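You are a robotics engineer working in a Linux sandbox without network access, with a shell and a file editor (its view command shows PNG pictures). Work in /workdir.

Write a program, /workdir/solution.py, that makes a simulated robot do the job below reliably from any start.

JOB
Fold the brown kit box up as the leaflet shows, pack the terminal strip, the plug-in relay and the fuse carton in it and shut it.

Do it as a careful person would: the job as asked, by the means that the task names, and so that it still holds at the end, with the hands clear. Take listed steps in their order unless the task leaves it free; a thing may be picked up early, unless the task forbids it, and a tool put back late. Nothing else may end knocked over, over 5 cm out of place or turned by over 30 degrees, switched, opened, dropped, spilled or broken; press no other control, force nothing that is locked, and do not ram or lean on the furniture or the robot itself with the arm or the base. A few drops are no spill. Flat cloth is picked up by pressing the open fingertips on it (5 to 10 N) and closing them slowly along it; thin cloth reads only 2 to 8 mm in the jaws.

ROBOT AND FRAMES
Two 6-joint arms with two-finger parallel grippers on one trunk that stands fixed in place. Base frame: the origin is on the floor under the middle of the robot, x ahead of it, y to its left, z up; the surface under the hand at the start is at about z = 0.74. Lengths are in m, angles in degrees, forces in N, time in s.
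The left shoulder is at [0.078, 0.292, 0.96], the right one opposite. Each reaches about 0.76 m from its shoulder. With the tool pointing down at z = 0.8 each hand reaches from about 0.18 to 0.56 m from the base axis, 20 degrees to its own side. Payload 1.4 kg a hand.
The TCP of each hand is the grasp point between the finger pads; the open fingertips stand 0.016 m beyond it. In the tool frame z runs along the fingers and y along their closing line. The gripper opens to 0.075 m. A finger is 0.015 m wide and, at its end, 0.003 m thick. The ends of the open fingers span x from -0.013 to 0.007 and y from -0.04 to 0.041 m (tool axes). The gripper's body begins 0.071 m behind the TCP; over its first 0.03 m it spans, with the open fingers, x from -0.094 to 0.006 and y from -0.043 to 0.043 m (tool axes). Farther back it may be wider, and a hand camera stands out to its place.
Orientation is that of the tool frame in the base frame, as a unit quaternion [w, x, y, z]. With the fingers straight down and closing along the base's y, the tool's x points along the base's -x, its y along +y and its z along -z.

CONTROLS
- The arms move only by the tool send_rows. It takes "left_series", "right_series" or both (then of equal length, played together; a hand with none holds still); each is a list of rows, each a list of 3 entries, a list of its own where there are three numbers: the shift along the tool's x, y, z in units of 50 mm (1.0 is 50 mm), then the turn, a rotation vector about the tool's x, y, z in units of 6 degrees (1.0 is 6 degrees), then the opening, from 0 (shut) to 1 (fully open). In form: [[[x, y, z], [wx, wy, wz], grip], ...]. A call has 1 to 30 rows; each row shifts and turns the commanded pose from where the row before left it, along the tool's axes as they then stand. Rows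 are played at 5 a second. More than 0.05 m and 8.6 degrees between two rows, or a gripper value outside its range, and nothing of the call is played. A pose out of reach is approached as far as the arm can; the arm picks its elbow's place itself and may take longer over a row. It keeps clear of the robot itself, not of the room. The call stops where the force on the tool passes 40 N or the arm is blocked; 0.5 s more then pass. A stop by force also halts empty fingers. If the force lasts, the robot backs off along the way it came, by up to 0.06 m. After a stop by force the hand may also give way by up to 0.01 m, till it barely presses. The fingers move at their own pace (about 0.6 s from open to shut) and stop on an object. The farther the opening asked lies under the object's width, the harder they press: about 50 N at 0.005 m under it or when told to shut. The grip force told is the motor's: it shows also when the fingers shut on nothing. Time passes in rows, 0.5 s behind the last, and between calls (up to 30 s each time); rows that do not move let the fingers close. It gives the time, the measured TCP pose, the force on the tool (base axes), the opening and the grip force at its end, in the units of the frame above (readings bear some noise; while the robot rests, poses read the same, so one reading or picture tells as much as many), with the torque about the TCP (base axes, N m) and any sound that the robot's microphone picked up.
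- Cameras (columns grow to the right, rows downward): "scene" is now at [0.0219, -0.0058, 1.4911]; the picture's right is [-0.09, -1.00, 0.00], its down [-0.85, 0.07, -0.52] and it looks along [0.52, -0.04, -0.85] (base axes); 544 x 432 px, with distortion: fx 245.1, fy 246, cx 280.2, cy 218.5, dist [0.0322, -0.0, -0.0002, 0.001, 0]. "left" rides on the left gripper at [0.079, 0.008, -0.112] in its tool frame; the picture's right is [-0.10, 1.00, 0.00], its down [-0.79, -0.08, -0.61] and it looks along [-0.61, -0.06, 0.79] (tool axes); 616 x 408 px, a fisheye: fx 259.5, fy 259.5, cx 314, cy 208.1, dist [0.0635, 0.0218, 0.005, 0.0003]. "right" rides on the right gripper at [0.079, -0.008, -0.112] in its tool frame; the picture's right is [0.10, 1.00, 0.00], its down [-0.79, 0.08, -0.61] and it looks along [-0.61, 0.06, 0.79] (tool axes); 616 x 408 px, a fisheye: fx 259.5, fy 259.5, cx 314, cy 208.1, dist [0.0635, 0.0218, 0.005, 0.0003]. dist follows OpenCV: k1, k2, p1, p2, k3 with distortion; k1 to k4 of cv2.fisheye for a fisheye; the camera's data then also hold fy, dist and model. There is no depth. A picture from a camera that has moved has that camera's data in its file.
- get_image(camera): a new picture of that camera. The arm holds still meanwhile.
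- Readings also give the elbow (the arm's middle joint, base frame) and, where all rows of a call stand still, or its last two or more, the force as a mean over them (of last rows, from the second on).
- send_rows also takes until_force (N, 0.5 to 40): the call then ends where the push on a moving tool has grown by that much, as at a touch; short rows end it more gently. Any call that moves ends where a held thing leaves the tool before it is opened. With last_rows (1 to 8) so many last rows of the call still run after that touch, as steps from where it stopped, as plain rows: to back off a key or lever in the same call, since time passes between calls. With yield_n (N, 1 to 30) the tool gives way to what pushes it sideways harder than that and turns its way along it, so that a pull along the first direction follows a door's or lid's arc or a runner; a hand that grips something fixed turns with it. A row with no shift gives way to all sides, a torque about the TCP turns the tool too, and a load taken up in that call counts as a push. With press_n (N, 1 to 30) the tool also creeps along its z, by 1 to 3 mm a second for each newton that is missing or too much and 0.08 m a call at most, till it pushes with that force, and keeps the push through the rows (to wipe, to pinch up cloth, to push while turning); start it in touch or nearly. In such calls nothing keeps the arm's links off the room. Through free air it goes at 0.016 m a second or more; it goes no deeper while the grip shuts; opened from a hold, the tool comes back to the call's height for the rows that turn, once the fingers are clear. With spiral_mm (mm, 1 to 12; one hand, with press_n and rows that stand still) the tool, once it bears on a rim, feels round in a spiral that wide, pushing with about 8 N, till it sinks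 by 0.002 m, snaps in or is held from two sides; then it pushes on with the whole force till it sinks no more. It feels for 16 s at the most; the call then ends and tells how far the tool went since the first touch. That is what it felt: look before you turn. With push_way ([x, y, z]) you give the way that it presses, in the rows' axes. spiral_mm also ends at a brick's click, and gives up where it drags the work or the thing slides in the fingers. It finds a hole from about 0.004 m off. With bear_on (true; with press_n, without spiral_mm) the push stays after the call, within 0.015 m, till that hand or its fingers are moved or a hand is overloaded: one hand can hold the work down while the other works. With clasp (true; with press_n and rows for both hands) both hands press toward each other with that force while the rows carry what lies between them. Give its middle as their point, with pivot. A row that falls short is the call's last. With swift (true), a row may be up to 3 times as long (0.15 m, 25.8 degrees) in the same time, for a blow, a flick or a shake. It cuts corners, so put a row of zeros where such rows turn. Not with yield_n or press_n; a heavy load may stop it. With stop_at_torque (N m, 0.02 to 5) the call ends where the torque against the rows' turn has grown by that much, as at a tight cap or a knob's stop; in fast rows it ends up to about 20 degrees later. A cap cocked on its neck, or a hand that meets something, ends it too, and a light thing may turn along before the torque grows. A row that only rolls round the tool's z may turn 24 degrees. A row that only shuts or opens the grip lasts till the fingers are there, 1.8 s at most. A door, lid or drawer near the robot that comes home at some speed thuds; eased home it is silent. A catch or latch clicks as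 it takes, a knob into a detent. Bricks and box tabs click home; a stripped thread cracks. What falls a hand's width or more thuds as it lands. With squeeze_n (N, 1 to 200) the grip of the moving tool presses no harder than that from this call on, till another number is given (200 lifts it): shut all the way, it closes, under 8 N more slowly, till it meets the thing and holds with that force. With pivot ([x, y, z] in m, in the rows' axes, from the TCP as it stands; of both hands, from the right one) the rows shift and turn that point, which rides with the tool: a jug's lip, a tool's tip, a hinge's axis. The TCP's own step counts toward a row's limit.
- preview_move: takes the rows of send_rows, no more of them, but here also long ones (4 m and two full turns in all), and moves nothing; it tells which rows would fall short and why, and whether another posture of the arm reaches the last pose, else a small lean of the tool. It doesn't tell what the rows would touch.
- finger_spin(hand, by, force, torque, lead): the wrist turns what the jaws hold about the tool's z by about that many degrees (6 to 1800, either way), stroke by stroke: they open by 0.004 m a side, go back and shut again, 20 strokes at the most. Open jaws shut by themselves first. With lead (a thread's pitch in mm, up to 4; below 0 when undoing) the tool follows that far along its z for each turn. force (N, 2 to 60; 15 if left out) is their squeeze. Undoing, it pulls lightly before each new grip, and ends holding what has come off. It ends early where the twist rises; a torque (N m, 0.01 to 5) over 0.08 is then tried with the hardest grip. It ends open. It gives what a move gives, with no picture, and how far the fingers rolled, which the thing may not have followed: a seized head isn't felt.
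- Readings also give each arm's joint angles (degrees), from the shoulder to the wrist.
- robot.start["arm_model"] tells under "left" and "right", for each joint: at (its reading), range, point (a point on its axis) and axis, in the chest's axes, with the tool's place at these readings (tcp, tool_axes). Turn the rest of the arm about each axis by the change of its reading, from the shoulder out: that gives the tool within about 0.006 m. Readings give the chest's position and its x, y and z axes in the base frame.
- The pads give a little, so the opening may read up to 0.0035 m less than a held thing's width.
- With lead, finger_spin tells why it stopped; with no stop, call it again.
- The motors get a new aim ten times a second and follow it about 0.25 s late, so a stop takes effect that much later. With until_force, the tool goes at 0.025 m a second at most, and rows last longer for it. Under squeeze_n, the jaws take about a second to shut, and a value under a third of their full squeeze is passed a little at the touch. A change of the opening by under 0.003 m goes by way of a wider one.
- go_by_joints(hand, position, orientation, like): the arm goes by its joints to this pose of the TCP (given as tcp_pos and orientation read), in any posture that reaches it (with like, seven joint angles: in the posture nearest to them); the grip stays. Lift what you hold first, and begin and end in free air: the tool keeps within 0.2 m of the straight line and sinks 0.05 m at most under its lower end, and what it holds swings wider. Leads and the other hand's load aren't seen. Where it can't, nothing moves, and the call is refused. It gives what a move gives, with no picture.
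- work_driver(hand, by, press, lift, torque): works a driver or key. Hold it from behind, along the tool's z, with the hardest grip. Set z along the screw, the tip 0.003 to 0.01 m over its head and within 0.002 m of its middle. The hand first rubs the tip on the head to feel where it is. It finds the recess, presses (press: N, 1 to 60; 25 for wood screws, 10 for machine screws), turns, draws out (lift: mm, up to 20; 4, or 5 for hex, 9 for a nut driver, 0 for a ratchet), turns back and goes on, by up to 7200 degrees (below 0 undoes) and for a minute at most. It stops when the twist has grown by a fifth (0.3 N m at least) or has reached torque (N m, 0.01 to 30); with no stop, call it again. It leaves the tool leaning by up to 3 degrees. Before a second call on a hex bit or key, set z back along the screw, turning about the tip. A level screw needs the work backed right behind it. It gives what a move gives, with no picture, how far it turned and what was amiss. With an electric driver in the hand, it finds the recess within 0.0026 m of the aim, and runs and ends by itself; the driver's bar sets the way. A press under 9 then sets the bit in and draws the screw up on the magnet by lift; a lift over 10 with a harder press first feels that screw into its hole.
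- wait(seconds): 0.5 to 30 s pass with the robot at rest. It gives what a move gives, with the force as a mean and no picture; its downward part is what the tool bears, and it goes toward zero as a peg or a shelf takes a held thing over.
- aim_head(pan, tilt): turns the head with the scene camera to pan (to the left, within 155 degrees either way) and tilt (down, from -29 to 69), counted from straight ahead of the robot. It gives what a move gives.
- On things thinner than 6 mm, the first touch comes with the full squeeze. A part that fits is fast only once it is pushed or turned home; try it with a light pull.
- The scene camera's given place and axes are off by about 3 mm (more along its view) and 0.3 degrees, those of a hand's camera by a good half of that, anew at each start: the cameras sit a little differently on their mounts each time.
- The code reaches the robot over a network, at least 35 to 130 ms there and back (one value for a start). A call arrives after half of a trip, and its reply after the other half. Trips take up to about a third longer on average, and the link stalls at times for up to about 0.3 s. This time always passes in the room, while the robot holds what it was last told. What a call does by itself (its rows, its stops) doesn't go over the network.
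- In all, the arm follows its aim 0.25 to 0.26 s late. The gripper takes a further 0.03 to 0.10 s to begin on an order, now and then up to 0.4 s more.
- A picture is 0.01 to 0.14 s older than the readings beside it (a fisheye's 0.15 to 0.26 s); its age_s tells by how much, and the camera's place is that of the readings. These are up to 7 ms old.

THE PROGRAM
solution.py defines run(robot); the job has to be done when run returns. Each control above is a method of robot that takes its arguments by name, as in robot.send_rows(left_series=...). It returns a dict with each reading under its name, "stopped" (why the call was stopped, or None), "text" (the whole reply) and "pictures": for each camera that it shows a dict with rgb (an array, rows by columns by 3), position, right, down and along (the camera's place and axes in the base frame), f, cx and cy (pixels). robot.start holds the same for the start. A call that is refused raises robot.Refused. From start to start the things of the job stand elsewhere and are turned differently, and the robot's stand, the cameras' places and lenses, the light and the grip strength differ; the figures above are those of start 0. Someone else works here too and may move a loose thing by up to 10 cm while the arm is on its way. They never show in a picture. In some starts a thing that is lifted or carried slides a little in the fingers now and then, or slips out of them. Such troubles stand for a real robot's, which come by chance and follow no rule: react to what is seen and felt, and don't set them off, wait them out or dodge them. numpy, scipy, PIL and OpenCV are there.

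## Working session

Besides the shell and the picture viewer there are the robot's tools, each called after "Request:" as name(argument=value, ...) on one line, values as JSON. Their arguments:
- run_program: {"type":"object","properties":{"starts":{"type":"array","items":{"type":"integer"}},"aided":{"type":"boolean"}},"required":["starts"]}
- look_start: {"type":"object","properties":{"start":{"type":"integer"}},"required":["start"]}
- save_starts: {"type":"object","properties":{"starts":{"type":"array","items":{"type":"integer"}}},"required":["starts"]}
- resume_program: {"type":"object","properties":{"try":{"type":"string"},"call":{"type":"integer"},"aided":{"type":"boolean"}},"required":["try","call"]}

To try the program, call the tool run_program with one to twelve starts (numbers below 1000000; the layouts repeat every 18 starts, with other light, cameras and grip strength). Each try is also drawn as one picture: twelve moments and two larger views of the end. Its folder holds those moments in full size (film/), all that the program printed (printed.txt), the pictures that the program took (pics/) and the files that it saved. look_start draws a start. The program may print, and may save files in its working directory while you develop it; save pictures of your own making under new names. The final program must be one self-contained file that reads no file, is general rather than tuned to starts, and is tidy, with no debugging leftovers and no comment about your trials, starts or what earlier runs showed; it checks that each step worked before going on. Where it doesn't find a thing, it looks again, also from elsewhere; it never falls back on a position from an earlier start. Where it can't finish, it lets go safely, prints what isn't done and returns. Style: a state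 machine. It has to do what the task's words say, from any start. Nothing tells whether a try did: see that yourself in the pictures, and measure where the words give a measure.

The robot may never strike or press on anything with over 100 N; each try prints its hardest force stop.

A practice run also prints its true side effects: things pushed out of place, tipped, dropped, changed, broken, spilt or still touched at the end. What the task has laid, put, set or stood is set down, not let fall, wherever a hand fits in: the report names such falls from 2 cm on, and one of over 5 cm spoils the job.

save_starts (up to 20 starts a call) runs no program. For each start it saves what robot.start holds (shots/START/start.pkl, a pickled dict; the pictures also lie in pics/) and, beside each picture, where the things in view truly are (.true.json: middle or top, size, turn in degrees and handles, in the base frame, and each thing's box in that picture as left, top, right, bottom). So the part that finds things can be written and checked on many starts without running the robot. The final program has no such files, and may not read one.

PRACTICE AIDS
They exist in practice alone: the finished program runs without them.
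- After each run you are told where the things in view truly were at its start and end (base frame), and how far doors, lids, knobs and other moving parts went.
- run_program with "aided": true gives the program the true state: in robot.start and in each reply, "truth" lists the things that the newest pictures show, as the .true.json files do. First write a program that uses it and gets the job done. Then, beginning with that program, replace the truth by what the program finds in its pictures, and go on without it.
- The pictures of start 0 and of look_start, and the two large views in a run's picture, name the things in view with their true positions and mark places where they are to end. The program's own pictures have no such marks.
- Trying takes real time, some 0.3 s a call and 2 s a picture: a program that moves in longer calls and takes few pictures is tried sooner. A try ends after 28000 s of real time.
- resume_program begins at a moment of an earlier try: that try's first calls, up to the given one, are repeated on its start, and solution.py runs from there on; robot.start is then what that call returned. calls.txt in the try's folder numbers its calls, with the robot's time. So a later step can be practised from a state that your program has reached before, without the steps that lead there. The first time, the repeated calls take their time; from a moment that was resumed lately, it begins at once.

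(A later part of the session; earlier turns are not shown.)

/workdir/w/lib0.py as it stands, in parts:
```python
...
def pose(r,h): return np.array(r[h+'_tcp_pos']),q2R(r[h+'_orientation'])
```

```bash
cd /workdir; ls runs/004*; cat runs/004*/printed.txt | tail -75
```

```text
calls.txt
film
film.png
log.pkl
pics
printed.txt
solution.py
left 37.4 None [-1.4 -2.   4.8] [-0.5 -1.  -0.2] [-2.9, 3.0, -1.0] [47.4, 52.9, 0.0, 61.8, 64.2, 90.3, 37.8]
left 39.3 None [-0.5  0.9 -4.9] [1.3 1.2 1.1] [2.5, -0.7, -0.9] [23.9, 22.4, 0.0, 118.2, 25.4, 60.4, -8.4]
left 40.4 None [-0.4  1.3 -5.1] [1.3 1.3 1.1] [2.4, -1.4, -0.5] [23.9, 22.4, 0.0, 118.2, 25.4, 60.4, -8.4]
left 43.1 None [-2.6  3.1  6.1] [-1.1  0.1  0.2] [-2.5, 2.4, 0.5] [40.6, 42.3, 0.0, 83.7, 40.6, 100.0, -58.9]
left 44.4 None [-2.6  2.9  6.3] [-1.1  0.1  0.2] [-1.7, 2.5, -0.2] [40.6, 42.3, 0.0, 83.6, 40.6, 100.0, -58.8]
left 47.7 None [ 1.4 -3.4 -7. ] [ 0.9 -0.  -1.4] [1.6, -0.1, 0.0] [17.3, 46.3, 0.0, 77.0, 54.6, 82.6, 16.4]
left 48.8 None [ 1.4 -3.2 -6.8] [ 0.9 -0.  -1.4] [1.6, -1.1, -0.1] [17.3, 46.2, 0.0, 77.0, 54.6, 82.6, 16.4]
left 50.5 None [ 6.5 29.8  7.9] [-3.4 -1.6  3. ] [-0.7, 1.8, 0.1] [35.1, 74.6, 0.0, 17.2, 84.8, 88.2, 23.8]
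left 51.7 None [ 8.6 27.6  9.5] [-3.9 -2.3  3. ] [-0.1, 0.1, 0.4] [35.2, 75.2, 0.0, 15.4, 85.2, 88.2, 23.8]
left 53.0 None [-4.4  5.5 -3.6] [1.  2.1 1.1] [4.5, -2.3, -1.0] [40.4, 60.0, 0.0, 52.2, 65.0, 93.5, 12.4]
left 54.1 None [-6.7  6.7 -5.3] [1.2 2.5 1. ] [1.2, -1.6, 0.1] [40.5, 60.0, 0.0, 52.7, 65.0, 93.5, 12.4]
left 57.5 None [ 3.9 -1.3  2.2] [ 1.  -1.  -0.9] [-1.0, -0.4, -0.5] [-26.9, 10.3, 0.0, 99.5, 68.8, 90.6, -27.9]
right 60.7 None [ 1.1 -0.1  7. ] [1.1 0.1 0.5] [-2.8, -4.4, 0.1] [59.1, 50.1, 0.0, 68.2, 52.1, 103.3, 27.3]
right 62.0 None [1.  0.2 6.9] [ 1.  -0.   0.5] [-1.5, -3.8, -0.3] [59.2, 50.1, 0.0, 68.2, 52.1, 103.4, 27.3]
right 63.6 None [-39.2   1.5   2.2] [-4.7 -7.8  9.9] [-3.1, -2.3, 0.0] [44.8, 73.7, 0.0, 20.3, 76.2, 88.7, 36.9]
right 64.7 None [-39.8  -0.1  -0.4] [-5.  -7.3  9.7] [-2.2, -2.8, 0.6] [44.8, 74.3, 0.0, 19.8, 76.8, 88.7, 36.9]
right 65.6 None [-63.8  80.5  16.7] [  8.8  -0.2 -65.7] [-1.7, -2.3, 0.4] [44.6, 75.9, 0.0, 17.5, 78.4, 88.4, 33.6]
right 66.8 None [-62.8  81.1  18.2] [  9.1  -0.2 -65.5] [0.1, -0.9, 1.1] [44.5, 75.9, 0.0, 17.2, 78.4, 88.3, 33.6]
right 68.3 None [-0.1 -0.  -9.7] [-0.8  1.1 -0. ] [2.6, 2.8, -1.1] [36.9, 40.2, 0.0, 91.0, 28.2, 88.7, 5.5]
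right 69.4 None [ -1.6  -1.5 -11.3] [-1.   1.3 -0.1] [3.2, 2.3, 0.3] [36.8, 40.2, 0.0, 91.3, 28.2, 88.7, 5.5]
right 71.0 None [  9.6 -56.3   4.3] [ 5.8 -7.3  4.2] [-4.0, -5.3, -0.4] [45.9, 71.1, 0.0, 25.4, 74.1, 90.8, 20.2]
right 72.2 None [  8.8 -56.5   4.7] [ 5.8 -7.2  4.2] [-3.2, -3.3, -1.0] [46.0, 71.3, 0.0, 24.9, 74.6, 90.8, 20.2]
right 73.7 None [-0.5 -1.4 -8.3] [-1.5  0.7 -1.2] [1.6, 2.2, -1.3] [46.6, 38.7, 0.0, 93.5, 41.2, 83.1, -2.5]
right 74.8 None [-2.4 -3.5 -9.1] [-1.7  0.9 -1.1] [1.2, 0.9, -0.2] [46.6, 38.5, 0.0, 94.1, 41.2, 83.1, -2.6]
right 76.7 None [-56.5 -42.3  -3.7] [  6.4   6.6 -16.4] [-0.2, -2.2, -0.3] [51.1, 76.7, 0.0, 16.1, 79.4, 94.9, -30.6]
right 77.8 None [-56.  -41.8  -2.5] [  6.5   6.4 -16.4] [-0.2, -0.8, 0.3] [51.1, 77.0, 0.0, 15.3, 79.7, 95.0, -30.6]
right 78.8 None [-5.4 17.3 25.6] [-18.  -22.6  87.9] [0.1, 0.1, 0.6] [50.8, 77.1, 0.0, 15.1, 79.8, 94.9, -28.1]
right 79.9 None [-5.6 17.5 25.6] [-18.  -22.6  88. ] [1.1, -0.6, 0.3] [50.9, 77.1, 0.0, 15.1, 79.8, 94.9, -28.1]
right 80.9 None [ 27.6 -43.5  20.1] [ -4.1 -10.2  85.8] [-0.6, -0.7, 0.6] [50.8, 75.3, 0.0, 18.1, 78.0, 94.9, -26.4]
right 82.1 None [ 26.9 -44.3  19.9] [-4.1 -9.9 85.9] [-1.3, -1.4, 1.3] [50.9, 75.3, 0.0, 17.9, 78.3, 94.9, -26.4]
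right 83.6 None [ -4.2  -3.  -11.3] [-1.4  1.3 -0.9] [5.8, 3.4, -0.6] [35.7, 56.8, 0.0, 62.5, 41.4, 69.0, -31.4]
right 84.8 None [ -5.4  -5.1 -13.6] [-1.5  1.7 -0.9] [2.5, 0.6, -0.3] [35.5, 56.8, 0.0, 63.0, 41.4, 68.9, -31.4]
right 86.8 None [ 2.3  1.  -0.7] [ 0.9 -0.1 -0.2] [-0.5, -1.4, -0.7] [55.7, 49.4, 0.0, 73.4, 56.4, 89.7, -50.6]
right 87.9 None [ 1.2  0.8 -0.5] [ 0.8 -0.1 -0. ] [-0.3, -0.6, -0.6] [55.8, 49.4, 0.0, 73.4, 56.6, 89.7, -50.6]
right 89.2 None [ 2.1  4.1 13.4] [ 1.  -2.3  0.6] [-1.9, -2.5, -0.8] [51.3, 73.2, 0.0, 20.9, 75.2, 84.3, -50.7]
right 90.3 None [ 1.1  1.9 14. ] [ 0.6 -2.   0.6] [-2.5, -3.1, 0.3] [51.2, 73.4, 0.0, 20.6, 76.0, 84.3, -50.7]
right 91.9 None [ 48.7 -45.8  -5.8] [-1.5  4.5 51.6] [0.4, 1.0, 0.5] [54.6, 75.4, 0.0, 18.9, 74.1, 90.0, -20.4]
right 93.1 None [ 48.6 -45.7  -5.8] [-1.6  4.5 51.8] [1.6, 0.2, 0.0] [54.6, 75.3, 0.0, 18.9, 74.1, 90.0, -20.4]
right 95.6 None [-0.7  1.1 -4.5] [-0.6 -0.7  0.1] [2.9, 3.6, -0.5] [43.2, 51.1, 0.0, 74.9, 42.0, 78.3, 34.2]
right 96.7 None [-0.7  0.9 -4.8] [-0.6 -0.5  0.2] [3.1, 2.0, -0.8] [43.2, 51.1, 0.0, 74.9, 42.0, 78.3, 34.2]
right 98.1 None [-13.2   9.   14. ] [ 6.1 -1.1 -1.3] [-5.0, -2.8, 1.1] [41.4, 73.3, 0.0, 24.2, 77.6, 86.3, 30.3]
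right 99.2 None [-14.5   7.9   9.2] [ 5.5 -0.6 -1.3] [-3.5, -2.5, -0.7] [41.4, 74.4, 0.0, 23.2, 78.4, 86.3, 30.3]
right 101.6 None [ -1.7  -3.6 -13.1] [-1.5  1.  -0. ] [3.3, 2.9, 0.2] [36.9, 45.6, 0.0, 79.1, 28.4, 86.9, -16.8]
right 102.7 None [ -2.1  -3.9 -13. ] [-1.5  1.  -0.1] [1.8, 2.2, -0.7] [37.0, 45.5, 0.0, 79.3, 28.3, 86.9, -16.8]
right 106.1 None [ 3.3  1.1 -1.1] [ 1.  -1.   0.2] [-2.6, 2.2, -1.4] [-28.1, 11.2, 0.0, 99.2, 69.2, 88.6, -28.3]
right 109.5 None [ 0.4 -5.5 -0.5] [0.5 0.5 0.2] [-3.8, -4.9, -0.6] [45.4, 66.9, 0.0, 35.6, 77.5, 89.4, 45.1]
right 110.6 None [1.6 1.2 2.8] [-0.2 -0.2  0.1] [2.4, 2.1, 0.5] [46.1, 70.7, 0.0, 38.6, 70.7, 90.3, 46.0]
right 111.6 None [0.8 0.5 2. ] [-0.2 -0.1  0.1] [0.9, 1.4, 1.4] [46.1, 70.7, 0.0, 38.8, 70.7, 90.3, 46.0]
right 112.7 None [0.8 0.5 1.9] [-0.2 -0.1  0.1] [0.6, 0.9, 0.4] [46.1, 70.7, 0.0, 38.8, 70.7, 90.3, 46.0]
right 113.7 None [0.7 0.5 1.8] [-0.3 -0.1  0.1] [1.2, 0.5, 1.0] [46.1, 70.7, 0.0, 38.8, 70.7, 90.3, 46.0]
right 114.5 None [1.3 1.2 3.1] [-0.2 -0.2  0.1] [0.4, 0.9, 0.7] [46.1, 70.7, 0.0, 38.9, 70.4, 90.3, 46.0]
right 115.3 None [1.3 1.8 4.4] [-0.1 -0.3  0.1] [1.0, 1.0, 0.6] [46.1, 70.7, 0.0, 38.9, 70.2, 90.3, 46.1]
right 116.2 None [1.4 2.  5. ] [-0.1 -0.3  0.1] [0.6, 0.7, 0.6] [46.1, 70.8, 0.0, 39.2, 69.9, 90.3, 46.1]
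right 117.0 None [1.6 2.1 6.2] [ 0.  -0.5  0.1] [0.1, 0.2, 1.1] [46.2, 70.8, 0.0, 39.3, 69.6, 90.3, 46.1]
right 117.8 None [-0.1  0.5  3.3] [-0.2 -0.1  0.1] [0.4, 0.5, -0.2] [46.2, 70.8, 0.0, 40.4, 68.9, 90.3, 46.1]
right 118.6 None [0.2 1.  5. ] [-0.2 -0.2  0.1] [-0.8, -1.3, 1.3] [46.2, 70.9, 0.0, 40.4, 68.7, 90.3, 46.1]
right 119.4 None [0.3 1.3 3.7] [-0.2 -0.2  0.1] [2.2, 1.5, 0.7] [46.2, 71.2, 0.0, 40.5, 68.4, 90.3, 46.1]
right 120.2 None [-0.4  0.5  2.8] [-0.3 -0.1  0.1] [-3.7, -2.3, 0.9] [46.2, 71.3, 0.0, 41.0, 67.9, 90.3, 46.1]
right 121.1 None [0.5 1.7 4.8] [-0.1 -0.3  0.1] [-0.7, -0.1, 1.4] [46.2, 71.3, 0.0, 41.0, 67.6, 90.3, 46.1]
right 121.9 None [1.3 2.5 6.1] [ 0.1 -0.5  0.1] [0.7, 0.2, 0.7] [46.2, 71.3, 0.0, 41.0, 67.3, 90.3, 46.1]
right 122.7 None [0.7 1.9 5.8] [ 0.  -0.3  0.1] [-1.0, 0.0, -0.1] [46.2, 71.5, 0.0, 41.3, 66.9, 90.3, 46.1]
right 123.5 None [0.2 1.8 6. ] [-0.2 -0.3  0.1] [-1.8, -1.7, 2.0] [46.2, 71.6, 0.0, 41.4, 66.9, 90.3, 46.1]
right 124.6 None [0.3 2.  7.8] [-0.1 -0.3  0.1] [0.4, -0.5, 3.0] [46.2, 71.7, 0.0, 41.3, 66.9, 90.3, 46.1]
right 125.4 None [0.3 2.  9.8] [-0.1 -0.3  0.1] [1.8, -0.2, 1.4] [46.2, 71.7, 0.0, 41.3, 66.9, 90.3, 46.1]
right 126.2 None [ 0.3  2.  11.7] [-0.1 -0.3  0.1] [0.2, -0.1, 4.0] [46.2, 71.7, 0.0, 41.3, 66.9, 90.3, 46.1]
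right 127.0 None [ 0.3  2.1 13.5] [-0.1 -0.3  0.1] [1.5, 0.1, 4.9] [46.2, 71.7, 0.0, 41.3, 66.8, 90.3, 46.1]
right 127.8 None [ 0.6  1.9 15.3] [-0.1 -0.3  0.1] [0.1, -0.8, 5.2] [46.2, 71.7, 0.0, 41.3, 66.8, 90.3, 46.1]
right 128.7 None [ 0.6  1.9 17.2] [-0.1 -0.3  0.1] [0.0, 0.8, 5.6] [46.2, 71.8, 0.0, 41.3, 66.8, 90.3, 46.1]
right 129.5 None [ 0.8  1.9 19.1] [-0.1 -0.3  0.1] [2.3, 2.3, 7.3] [46.2, 71.8, 0.0, 41.3, 66.8, 90.3, 46.1]
right 130.3 None [ 0.6  1.9 20.9] [-0.1 -0.3  0.1] [0.9, -1.1, 7.2] [46.2, 71.7, 0.0, 41.4, 66.7, 90.3, 46.1]
right 131.1 None [ 0.2  1.9 22.6] [-0.1 -0.3  0.1] [-3.2, -1.9, 7.9] [46.2, 71.7, 0.0, 41.5, 66.7, 90.3, 46.2]
right 131.9 None [ 0.3  2.  24.7] [-0.1 -0.3  0.1] [-0.7, -1.6, 8.1] [46.2, 71.7, 0.0, 41.5, 66.6, 90.3, 46.2]
right 132.9 None [ 0.3  2.  24.7] [-0.1 -0.3  0.1] [0.0, -1.4, 9.0] [46.2, 71.7, 0.0, 41.5, 66.7, 90.3, 46.2]
right 133.9 None [ 0.3  2.  24.7] [-0.1 -0.3  0.1] [0.3, -0.8, 8.3] [46.2, 71.7, 0.0, 41.5, 66.7, 90.3, 46.2]
right 135.0 None [ 0.3  2.  24.7] [-0.1 -0.3  0.1] [-0.7, -1.4, 8.3] [46.2, 71.7, 0.0, 41.5, 66.7, 90.3, 46.2]
```

```bash
cd /workdir; mkdir -p src; cat > src/geom.py <<'E'
import cv2
import numpy as np
from scipy.ndimage import gaussian_filter, map_coordinates
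from scipy.spatial.transform import Rotation

# All lengths are in mm and all angles in degrees, unless a name says otherwise.

# ---------------------------------------------------------------- geometry

X, Y, Z = np.eye(3)


def unit(v):
    v = np.asarray(v, float)
    return v / (np.linalg.norm(v, axis=-1, keepdims=True) + 1e-12)


def turn(axis, angle):
    """Rotation matrix for a turn about an axis."""
    x, y, z = unit(axis)
    k = np.array([[0, -z, y], [z, 0, -x], [-y, x, 0]])
    a = np.radians(angle)
    return np.eye(3) + np.sin(a) * k + (1 - np.cos(a)) * k @ k


def from_rotvec(v):
    return turn(v, np.linalg.norm(v))


def rotvec(R):
    return Rotation.from_matrix(R).as_rotvec(degrees=True)


def frame(R=np.eye(3), p=(0, 0, 0)):
    T = np.eye(4)
    T[:3, :3], T[:3, 3] = R, p
    return T


def inverse(T):
    return frame(T[:3, :3].T, -T[:3, :3].T @ T[:3, 3])


def about(point, axis, angle):
    """Rigid turn about the line through a point."""
    R = turn(axis, angle)
    return frame(R, point - R @ point)


def apply(T, points):
    return np.asarray(points, float) @ T[:3, :3].T + T[:3, 3]


def shifted(T, d):
    return frame(T[:3, :3], T[:3, 3] + d)


def blend(A, B, s):
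    R = A[:3, :3] @ from_rotvec(s * rotvec(A[:3, :3].T @ B[:3, :3]))
    return frame(R, (1 - s) * A[:3, 3] + s * B[:3, 3])


def cosd(a):
    return np.cos(np.radians(a))


def sind(a):
    return np.sin(np.radians(a))


def wrap(a, period=360):
    return (a + period / 2) % period - period / 2


def read_pose(reply, hand):
    w, x, y, z = reply[hand + "_orientation"]
    return frame(Rotation.from_quat([x, y, z, w]).as_matrix(), 1000 * np.array(reply[hand + "_tcp_pos"]))


E
cat > w/kin1.py <<'E'
import sys,pickle,glob; sys.path.insert(0,'src')
from geom import *
from scipy.optimize import least_squares
np.set_printoptions(suppress=True,linewidth=200,precision=2)
start,log=pickle.load(open(glob.glob('runs/004*/log.pkl')[0],'rb'))
def fk(m,q,chest):
    T=np.eye(4)
    for i in [0,1,3,4,5,6]: T=T@about(1000*np.array(m['point'][i]),m['axis'][i],q[i]-m['at'][i])
    return frame(p=chest)@T@frame(np.array(m['tool_axes']).T,1000*np.array(m['tcp']))
print(log[1][2].keys(), log[1][2]['text'])
for h,r,x in log[1::3]:
    T=fk(start['arm_model'][h],r[h+'_joint angles'],[0,0,960]);M=read_pose(r,h)
    print(h,M[:3,3]-T[:3,3],rotvec(M[:3,:3]@T[:3,:3].T))
for i in [0,1,5,9]:
  s=pickle.load(open(f'shots/{i}/start.pkl','rb'))
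  for h in ['left','right']:
    m=s['arm_model'][h];T=np.eye(4);q=[0,0,0,90,0,90,0]
    out=[]
    for j in [0,1,3,4,5,6]:
        out.append((apply(T,1000*np.array(m['point'][j])),T[:3,:3]@m['axis'][j]))
        T=T@about(1000*np.array(m['point'][j]),m['axis'][j],q[j]-m['at'][j])
    print(h,*[f'{p} {a}' for p,a in out]); print('   ',apply(T,1000*np.array(m['tcp'])),(T[:3,:3]@np.array(m['tool_axes']).T).T.ravel())
E
python3 w/kin1.py
```

```text
dict_keys(['stopped', 'text', 'taken', 'truth', 'pictures']) taken
left [0.04 0.21 0.22] [ 0.03 -0.02  0.04]
left [-0.01  0.41  0.01] [0.02 0.02 0.04]
left [-0.15 -0.08 -0.22] [ 0.03  0.13 -0.06]
left [ 0.22  0.2  -0.01] [ 0.02 -0.05  0.05]
left [-0.06  0.    0.09] [ 0.03 -0.12 -0.01]
left [0.28 0.09 0.12] [-0.09 -0.09  0.03]
left [ 0.29  0.46 -0.38] [0.08 0.01 0.09]
right [ 0.16 -0.05 -0.27] [-0.03  0.   -0.06]
right [-0.22  0.27 -0.04] [ 0.01 -0.09  0.06]
right [0.31 0.31 0.08] [ 0.02 -0.05  0.  ]
right [-0.12  0.42  0.8 ] [ 0.04 -0.09  0.04]
right [-0.04  0.19  0.06] [ 0.09 -0.05  0.02]
right [-0.11 -0.45 -0.69] [-0.19  0.05  0.04]
right [ 0.13 -0.26  0.33] [ 0.07 -0.03 -0.09]
left [ 60.  300.  -40.9] [ 0.  0. -1.] [ 80.   299.94   0.  ] [-0.  1.  0.] [ 80.05 299.95 264.  ] [-0.  1. -0.] [324.99 300.02 324.04] [-0.  1. -0.] [399.04 299.98 363.52] [-0. -0.  1.] [434.29 299.99 324.03] [-1. -0. -0.]
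    [565.29 300.06 280.02] [ 0. -0. -1. -0.  1. -0.  1.  0.  0.]
right [  60.  -300.   -40.9] [0. 0. 1.] [  80.   -299.94    0.  ] [0. 1. 0.] [  79.98 -299.99  264.04] [ 0.  1. -0.] [ 324.94 -299.99  324.01] [ 0.  1. -0.] [ 398.98 -299.99  363.55] [ 0. -0. -1.] [ 434.25 -299.99  324.04] [ 1. -0.  0.]
    [ 565.28 -299.98  280.09] [-0. -0. -1.  0.  1. -0.  1. -0.  0.]
left [ 60.  300.  -40.9] [ 0.  0. -1.] [ 79.96 299.98   0.  ] [0. 1. 0.] [ 80.03 299.94 264.03] [ 0.  1. -0.] [325.04 299.92 323.99] [ 0.  1. -0.] [398.98 300.02 363.44] [ 0. -0.  1.] [434.35 299.99 323.97] [-1.  0.  0.]
    [565.27 299.92 280.  ] [ 0. -0. -1.  0.  1. -0.  1. -0. -0.]
right [  60.  -300.   -40.9] [0. 0. 1.] [  80.02 -300.02    0.  ] [-0.  1.  0.] [  80.01 -299.96  264.02] [-0.  1.  0.] [ 325.05 -299.96  324.02] [-0.  1.  0.] [ 399.06 -299.99  363.47] [-0. -0. -1.] [ 434.35 -299.96  323.99] [1. 0. 0.]
    [ 565.38 -299.95  279.94] [-0. -0. -1. -0.  1.  0.  1.  0.  0.]
left [ 60.  300.  -40.9] [ 0.  0. -1.] [ 80.   299.97   0.  ] [0. 1. 0.] [ 80.02 299.94 264.02] [ 0.  1. -0.] [325.02 299.96 324.01] [0. 1. 0.] [399.07 299.97 363.52] [-0.  0.  1.] [434.34 300.03 324.  ] [-1.  0. -0.]
    [565.3  299.98 280.  ] [-0. -0. -1.  0.  1. -0.  1. -0.  0.]
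right [  60.  -300.   -40.9] [0. 0. 1.] [  80.03 -300.      0.  ] [0. 1. 0.] [  79.98 -299.95  263.99] [ 0.  1. -0.] [ 324.97 -299.98  323.96] [0. 1. 0.] [ 398.88 -300.02  363.52] [-0.  0. -1.] [ 434.17 -300.07  324.  ] [ 1. -0.  0.]
    [ 565.25 -300.04  280.  ] [ 0.  0. -1.  0.  1.  0.  1. -0.  0.]
left [ 60.  300.  -40.9] [ 0.  0. -1.] [ 79.95 299.98   0.  ] [-0.  1.  0.] [ 80.02 299.98 264.04] [-0.  1.  0.] [324.99 300.   323.96] [-0.  1.  0.] [398.95 300.   363.47] [0. 0. 1.] [434.3  300.07 323.96] [-1. -0.  0.]
    [565.26 300.07 280.02] [-0. -0. -1. -0.  1. -0.  1.  0. -0.]
right [  60.  -300.   -40.9] [0. 0. 1.] [  79.99 -300.01    0.  ] [-0.  1.  0.] [  80.04 -299.95  263.96] [-0.  1.  0.] [ 324.99 -299.98  323.94] [-0.  1.  0.] [ 398.9  -299.99  363.5 ] [-0. -0. -1.] [ 434.21 -299.95  323.96] [ 1.  0. -0.]
    [ 565.24 -299.98  280.  ] [-0. -0. -1. -0.  1. -0.  1.  0. -0.]
```

```bash
cd /workdir; cat > src/kin.py <<'E'
# ---------------------------------------------------------------- the arm's kinematics

JOINTS = [0, 1, 3, 4, 5, 6]
FINGER_REACH = 16.0
FULL_GAP = 75.0


class Chain:
    """Forward and inverse kinematics of one arm, from the robot's own description."""

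    def __init__(self, start, hand):
        model = start["arm_model"][hand]
        chest = 1000 * np.array(start["chest position"])
        self.side = 1 if hand == "left" else -1
        self.at = np.array(model["at"])[JOINTS]
        self.limits = np.array(model["range"])[JOINTS]
        self.points = 1000 * np.array(model["point"])[JOINTS] + chest
        self.axes = unit(np.array(model["axis"])[JOINTS])
        u, _, vt = np.linalg.svd(np.array(model["tool_axes"]).T)
        self.tool = frame(u @ vt, 1000 * np.array(model["tcp"]) + chest)
        points, _, tool = self.links([0, 0, 90, 0, 90, 0])
        self.column = np.array([*points[0][:2], points[1][2]])
        self.shoulder_offset = points[1][0] - points[0][0]
        self.upper = points[2][2] - points[1][2]
        fore = points[3] - points[2]
        self.fore, self.fore_bend = np.hypot(fore[0], fore[2]), np.degrees(np.arctan2(fore[2], fore[0]))
        self.wrist_offset = points[4][0] - points[3][0]
        self.wrist = apply(inverse(tool), [points[4][0], points[5][1], points[5][2]])

    def links(self, q):
        """Joint points, joint axes and the tool's pose at joint angles q."""
        T, points, axes = np.eye(4), [], []
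        for point, axis, angle in zip(self.points, self.axes, q - self.at):
            points.append(apply(T, point))
            axes.append(T[:3, :3] @ axis)
            T = T @ about(point, axis, angle)
        return np.array(points), np.array(axes), T @ self.tool

    def solve(self, T):
        """Joint angles for a tool pose, and the least room (degrees) that they leave to any limit."""
        w = apply(T, self.wrist) - self.column
        yaw = np.degrees(np.arctan2(w[1], w[0]))
        R = turn(Z, -yaw) @ T[:3, :3]
        swing = np.degrees(np.arcsin(np.clip(R[1, 2], -1, 1)))
        pitch = np.degrees(np.arctan2(-R[2, 2], R[0, 2]))
        rest = turn(Z, -swing) @ turn(Y, -pitch) @ R
        roll = np.degrees(np.arctan2(rest[2, 1], rest[1, 1]))
        out = np.hypot(w[0], w[1]) - self.shoulder_offset - self.wrist_offset * cosd(pitch)
        up = w[2] + self.wrist_offset * sind(pitch)
        c = (out ** 2 + up ** 2 - self.upper ** 2 - self.fore ** 2) / (2 * self.upper * self.fore)
        bend = np.degrees(np.arccos(np.clip(c, -1, 1)))
        lean = np.degrees(np.arctan2(out, up) - np.arctan2(self.fore * sind(bend), self.upper + self.fore * cosd(bend)))
        elbow = bend + self.fore_bend
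        q = np.array([-self.side * yaw, lean, elbow, pitch - lean - elbow + 90, 90 + self.side * swing, -self.side * roll])
        room = min((q - self.limits[:, 0]).min(), (self.limits[:, 1] - q).min(), bend - 10 - 200 * max(c - 1, 0))
        return q, room

    def jacobian(self, q):
        """Tool shift (mm) and turn (degrees) for one degree of each joint."""
        points, axes, T = self.links(q)
        return np.vstack([np.radians(np.cross(axes, T[:3, 3] - points)).T, axes.T])


E
cat > src/model.py <<'E'
# ---------------------------------------------------------------- the blank

# Box frame: origin under the middle of the floor panel, u across, v toward the lid, z up.
CARD = 2.8
SIDE_U, WALL_V, EAR_V, WING_U = 91.4, 81.5, 78.2, 87.0
TOP_V, INNER_V, LID_V, FLAP_V = 129.6, 136.3, 129.7, 282.7
SIDE_EDGE, WING_EDGE, INNER_EDGE, FLAP_EDGE = 139.5, 127.1, 182.5, 321.6


def mirrored(half):
    return half + [(-u, v) for u, v in half[::-1]]


def blank_panels():
    """name: (parent, hinge point, hinge axis, outline) in the flat blank."""
    panels = {
        "floor": (None, None, None, mirrored([(SIDE_U, -WALL_V), (SIDE_U, -EAR_V), (SIDE_U, EAR_V), (SIDE_U, WALL_V)])),
        "front": ("floor", (0, -WALL_V), -X, mirrored([(92.8, -TOP_V), (92.8, -86), (SIDE_U, -WALL_V)])),
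        "top": ("front", (0, -TOP_V), -X, mirrored([(88.7, -INNER_V), (88.7, -TOP_V)])),
        "inner": ("top", (0, -INNER_V), -X, mirrored([(33.5, -INNER_EDGE), (35.5, -185.4), (67.5, -185.4), (69.5, -INNER_EDGE),
                                                      (85.8, -INNER_EDGE), (88.7, -INNER_V)])),
        "back": ("floor", (0, WALL_V), X, mirrored([(SIDE_U, WALL_V), (SIDE_U, LID_V)])),
        "lid": ("back", (0, LID_V), X, mirrored([(WING_U, LID_V), (WING_U, 135), (WING_U, 276), (WING_U, FLAP_V)])),
        "flap": ("lid", (0, FLAP_V), X, mirrored([(82.3, FLAP_V), (70.8, FLAP_EDGE)])),
    }
    for s in (1, -1):
        parts = {
            "side": ("floor", (SIDE_U, 0), -s * Y, [(SIDE_U, -EAR_V), (SIDE_EDGE, -EAR_V), (SIDE_EDGE, EAR_V), (SIDE_U, EAR_V)]),
            "front ear": (("side", s), (0, -EAR_V), -X, [(94.8, -138.2), (127.4, -138.2), (137.7, -118.2), (137.7, -EAR_V), (94.8, -EAR_V)]),
            "back ear": (("side", s), (0, EAR_V), X, [(94.8, EAR_V), (137.7, EAR_V), (137.7, 113.2), (127.4, 133.2), (94.8, 133.2)]),
            "wing": ("lid", (WING_U, 0), -s * Y, [(WING_U, 135), (95, 137.3), (104.3, 143.3), (115.5, 157.3), (WING_EDGE, 179),
                                                  (WING_EDGE, 260), (WING_U, 276)]),
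        }
        for name, (parent, (u, v), axis, outline) in parts.items():
            panels[name, s] = (parent, (s * u, v), axis, [(s * a, b) for a, b in outline[::s]])
    return panels


PANELS = blank_panels()
CREASES = [name for name in PANELS if name != "floor"]
SLOTS = [[(s * u, v) for u, v in [(33, -77.4), (33, -72.8), (69, -72.8), (69, -77.4)][::s]] for s in (1, -1)]


def panel_frames(angles):
    """For each panel, the map from the flat blank to the box frame."""
    frames = {"floor": np.eye(4)}
    for name in CREASES:
        parent, (u, v), axis, _ = PANELS[name]
        frames[name] = frames[parent] @ about(np.array([u, v, CARD / 2]), axis, angles.get(name, 0.0))
    return frames


def edge_samples(spacing=5.0):
    """Points along all panel edges: panel index, place in the flat blank, direction along the edge."""
    index, places, tangents = [], [], []
    for i, name in enumerate(PANELS):
        for outline in [PANELS[name][3]] + (SLOTS if name == "floor" else []):
            for a, b in zip(np.array(outline, float), np.roll(outline, -1, 0)):
                length = np.linalg.norm(b - a)
                count = int(round((length - 3) / spacing)) if length > 7 else 0
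                for k in range(count):
                    index.append(i)
                    places.append([*(a + unit(b - a) * (1.5 + (length - 3) * (k + 0.5) / count)), 0])
                    tangents.append([*unit(b - a), 0])
    return np.array(index), np.array(places), np.array(tangents)


EDGE_PANEL, EDGE_PLACE, EDGE_ALONG = edge_samples()


def inside(outline, points):
    """Which of the points lie within a polygon."""
    a = np.array(outline, float)
    b = np.roll(a, -1, 0)
    x, y = points[:, :1], points[:, 1:2]
    spans = (a[:, 1] > y) != (b[:, 1] > y)
    cross = a[:, 0] + (y - a[:, 1]) * (b[:, 0] - a[:, 0]) / (b[:, 1] - a[:, 1] + 1e-12)
    return (spans & (x < cross)).sum(1) % 2 == 1


def cast(frames, eye, points):
    """For rays from the eye through points: the first panel hit (-1: none), how far (1: at the point), on which face."""
    hit, depth, face = np.full(len(points), -1), np.full(len(points), np.inf), np.zeros(len(points))
    for i, name in enumerate(PANELS):
        back = inverse(frames[name])
        e, d = apply(back, eye), (points - eye) @ back[:3, :3].T
        for height in (0.0, CARD):
            t = (height - e[2]) / np.where(abs(d[:, 2]) < 1e-9, 1e-9, d[:, 2])
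            k = np.flatnonzero((t > 0) & (t < depth))
            at = e + t[k, None] * d[k]
            on = inside(PANELS[name][3], at)
            if name == "floor":
                on &= ~(inside(SLOTS[0], at) | inside(SLOTS[1], at))
            k = k[on]
            hit[k], depth[k], face[k] = i, t[k], np.sign(e[2] - CARD / 2)
    return hit, depth, face


E
cat > src/camera.py <<'E'
# ---------------------------------------------------------------- pictures

class Picture:
    """One picture with its lens and its camera's reported pose."""

    def __init__(self, data):
        self.rgb = np.asarray(data["rgb"], float)
        self.fisheye = data["model"] == "fisheye"
        self.focal = np.array([data["f"], data["fy"]])
        self.centre = np.array([data["cx"], data["cy"]])
        self.dist = np.array(data["dist"], float)
        u, _, vt = np.linalg.svd(np.stack([data["right"], data["down"], data["along"]], 1))
        self.pose = frame(u @ vt, 1000 * np.array(data["position"]))
        self.smooth = gaussian_filter(self.rgb, (0.7, 0.7, 0))
        self.usable = np.zeros(self.rgb.shape[:2], np.uint8)
        self.usable[3:-3, 3:-3] = 1
        if self.fisheye:
            rows, cols = np.indices(self.usable.shape)
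            self.usable[np.hypot(cols - self.centre[0], rows - self.centre[1]) > 1.14 * self.focal[0]] = 0

    def pixels(self, points):
        """Pixels of points given in the camera's frame."""
        k, xy = self.dist, points[..., :2]
        if self.fisheye:
            r = np.linalg.norm(xy, axis=-1, keepdims=True) + 1e-9
            t = np.minimum(np.arctan2(r, points[..., 2:]), 1.6)
            return self.centre + self.focal * xy / r * t * np.polyval([k[3], k[2], k[1], k[0], 1], t * t)
        xy = xy / np.maximum(points[..., 2:], 1.0)
        r2 = np.sum(xy * xy, -1, keepdims=True)
        skew = 2 * xy * (xy @ k[[3, 2]])[..., None] + r2 * k[[3, 2]]
        return self.centre + self.focal * (xy * np.polyval([k[4], k[1], k[0], 1], r2) + skew)

    def rays(self, pixels):
        """Unit rays, in the camera's frame, through pixels."""
        K = np.array([[self.focal[0], 0, self.centre[0]], [0, self.focal[1], self.centre[1]], [0, 0, 1]])
        undistort = cv2.fisheye.undistortPoints if self.fisheye else cv2.undistortPoints
        xy = undistort(np.array(pixels, float).reshape(-1, 1, 2), K, self.dist)[:, 0]
        return unit(np.c_[xy, np.ones(len(xy))])

    def sample(self, pixels):
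        where = [pixels[..., 1], pixels[..., 0]]
        return np.stack([map_coordinates(self.smooth[..., c], where, order=1, mode="nearest") for c in range(3)], -1)

    def sees(self, pixels):
        return map_coordinates(self.usable, [pixels[..., 1], pixels[..., 0]], order=0) > 0


E
cat > w/fing.py <<'E'
import sys,pickle,glob; sys.path.insert(0,'src'); sys.path.insert(0,'w')
exec(open('src/geom.py').read()+open('src/camera.py').read())
from cam import loadpic
# gripper silhouettes: median darkness over all start pictures, in normalised coordinates
out=[]
for h in ['left','right']:
    ims=[]
    for i in range(18):
        s=pickle.load(open(f'shots/{i}/start.pkl','rb'));d=s['pictures'][h];p=Picture(d)
        C=inverse(read_pose(s,h))@p.pose
        if i<18: print(h,i,d['f'],d['cx'],d['cy'],d['rgb'].shape,C[:3,3].round(1),C[:3,2].round(3),C[:3,0].round(3))
E
python3 w/fing.py | head -24
```

```text
left 0 259.5 314.0 208.1 (408, 616, 3) [  79.7    8.9 -112.3] [-0.609 -0.061  0.791] [-0.1    0.995  0.   ]
left 1 259.5 314.0 208.1 (408, 616, 3) [  80.     7.2 -112.1] [-0.609 -0.061  0.791] [-0.098  0.995  0.002]
left 2 259.5 314.0 208.1 (408, 616, 3) [  78.6    8.7 -112.3] [-0.61  -0.059  0.791] [-0.096  0.995  0.   ]
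left 3 259.5 314.0 208.1 (408, 616, 3) [  78.2    7.  -112.4] [-0.609 -0.061  0.791] [-0.097  0.995  0.001]
left 4 259.5 314.0 208.1 (408, 616, 3) [  78.8    9.6 -112.3] [-0.608 -0.061  0.792] [-0.098  0.995  0.002]
left 5 259.5 314.0 208.1 (408, 616, 3) [  78.4    8.6 -112.1] [-0.609 -0.059  0.791] [-0.096  0.995  0.   ]
left 6 259.5 314.0 208.1 (408, 616, 3) [  79.9    7.  -111.9] [-0.61  -0.059  0.79 ] [-0.098  0.995 -0.002]
left 7 259.5 314.0 208.1 (408, 616, 3) [  80.2    7.7 -112.6] [-0.609 -0.061  0.791] [-0.098  0.995  0.002]
left 8 259.5 314.0 208.1 (408, 616, 3) [  78.     7.  -112.1] [-0.61 -0.06  0.79] [-0.096  0.995  0.001]
left 9 259.5 314.0 208.1 (408, 616, 3) [  79.9    7.4 -112.3] [-0.61  -0.059  0.79 ] [-0.098  0.995 -0.001]
left 10 259.5 314.0 208.1 (408, 616, 3) [  77.5    8.  -112.4] [-0.607 -0.063  0.792] [-0.1    0.995  0.002]
left 11 259.5 314.0 208.1 (408, 616, 3) [  78.5    8.7 -112.5] [-0.61  -0.059  0.79 ] [-0.097  0.995 -0.   ]
left 12 259.5 314.0 208.1 (408, 616, 3) [  79.5    8.8 -112.3] [-0.61  -0.059  0.79 ] [-0.096  0.995  0.   ]
left 13 259.5 314.0 208.1 (408, 616, 3) [  78.     8.8 -112.3] [-0.611 -0.06   0.79 ] [-0.098  0.995 -0.   ]
left 14 259.5 314.0 208.1 (408, 616, 3) [  80.3    7.  -112. ] [-0.611 -0.058  0.79 ] [-0.096  0.995 -0.001]
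left 15 259.5 314.0 208.1 (408, 616, 3) [  78.3    6.6 -112.4] [-0.61  -0.059  0.791] [-0.095  0.995  0.001]
left 16 259.5 314.0 208.1 (408, 616, 3) [  78.9    5.7 -112.1] [-0.61  -0.059  0.791] [-0.097  0.995 -0.   ]
left 17 259.5 314.0 208.1 (408, 616, 3) [  77.9    8.1 -112.1] [-0.61  -0.062  0.79 ] [-0.097  0.995  0.003]
right 0 259.5 314.0 208.1 (408, 616, 3) [  78.2   -8.  -111.9] [-0.609  0.059  0.791] [ 0.096  0.995 -0.   ]
right 1 259.5 314.0 208.1 (408, 616, 3) [  78.7   -7.  -112. ] [-0.609  0.058  0.791] [0.097 0.995 0.001]
right 2 259.5 314.0 208.1 (408, 616, 3) [  78.7   -8.3 -112.2] [-0.609  0.058  0.791] [0.096 0.995 0.001]
right 3 259.5 314.0 208.1 (408, 616, 3) [  79.8   -7.6 -111.8] [-0.609  0.06   0.791] [ 0.096  0.995 -0.001]
right 4 259.5 314.0 208.1 (408, 616, 3) [  78.5   -8.1 -112. ] [-0.609  0.059  0.791] [ 0.096  0.995 -0.   ]
right 5 259.5 314.0 208.1 (408, 616, 3) [  78.5   -8.6 -112.1] [-0.608  0.059  0.792] [0.097 0.995 0.001]
```

```bash
cd /workdir; cat > w/fing.py <<'E'
import sys,pickle,glob; sys.path.insert(0,'src'); sys.path.insert(0,'w')
exec(open('src/geom.py').read()+open('src/camera.py').read())
from cam import loadpic
tiles=[]
for i in range(18):
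    s=pickle.load(open(f'shots/{i}/start.pkl','rb'));h='right';d=s['pictures'][h];p=Picture(d)
    C=inverse(read_pose(s,h))@p.pose
    im=(255*(d['rgb'][150:200,225:405,::-1]/255.)**.6).astype(np.uint8);im=cv2.resize(im,None,fx=3,fy=3,interpolation=cv2.INTER_CUBIC)
    for P in [(7,37.5,16),(7,-37.5,16),(-8,37.5,16),(-8,-37.5,16)]:
        u=p.pixels(apply(inverse(C),P));cv2.circle(im,(int((u[0]-225+.5)*3),int((u[1]-150+.5)*3)),2,(0,0,255),-1)
    for x in (250,380): cv2.line(im,((x-225)*3,0),((x-225)*3,150),(0,255,0))
    cv2.line(im,(0,60),(540,60),(0,255,0))
    cv2.putText(im,str(C[:3,3].round(1)),(150,140),0,.5,(0,255,255))
    tiles.append(im)
cv2.imwrite('w/m.png',np.vstack([np.hstack(tiles[i:i+3]) for i in range(0,18,3)]))
E
python3 w/fing.py
```

```text
(no output)
```

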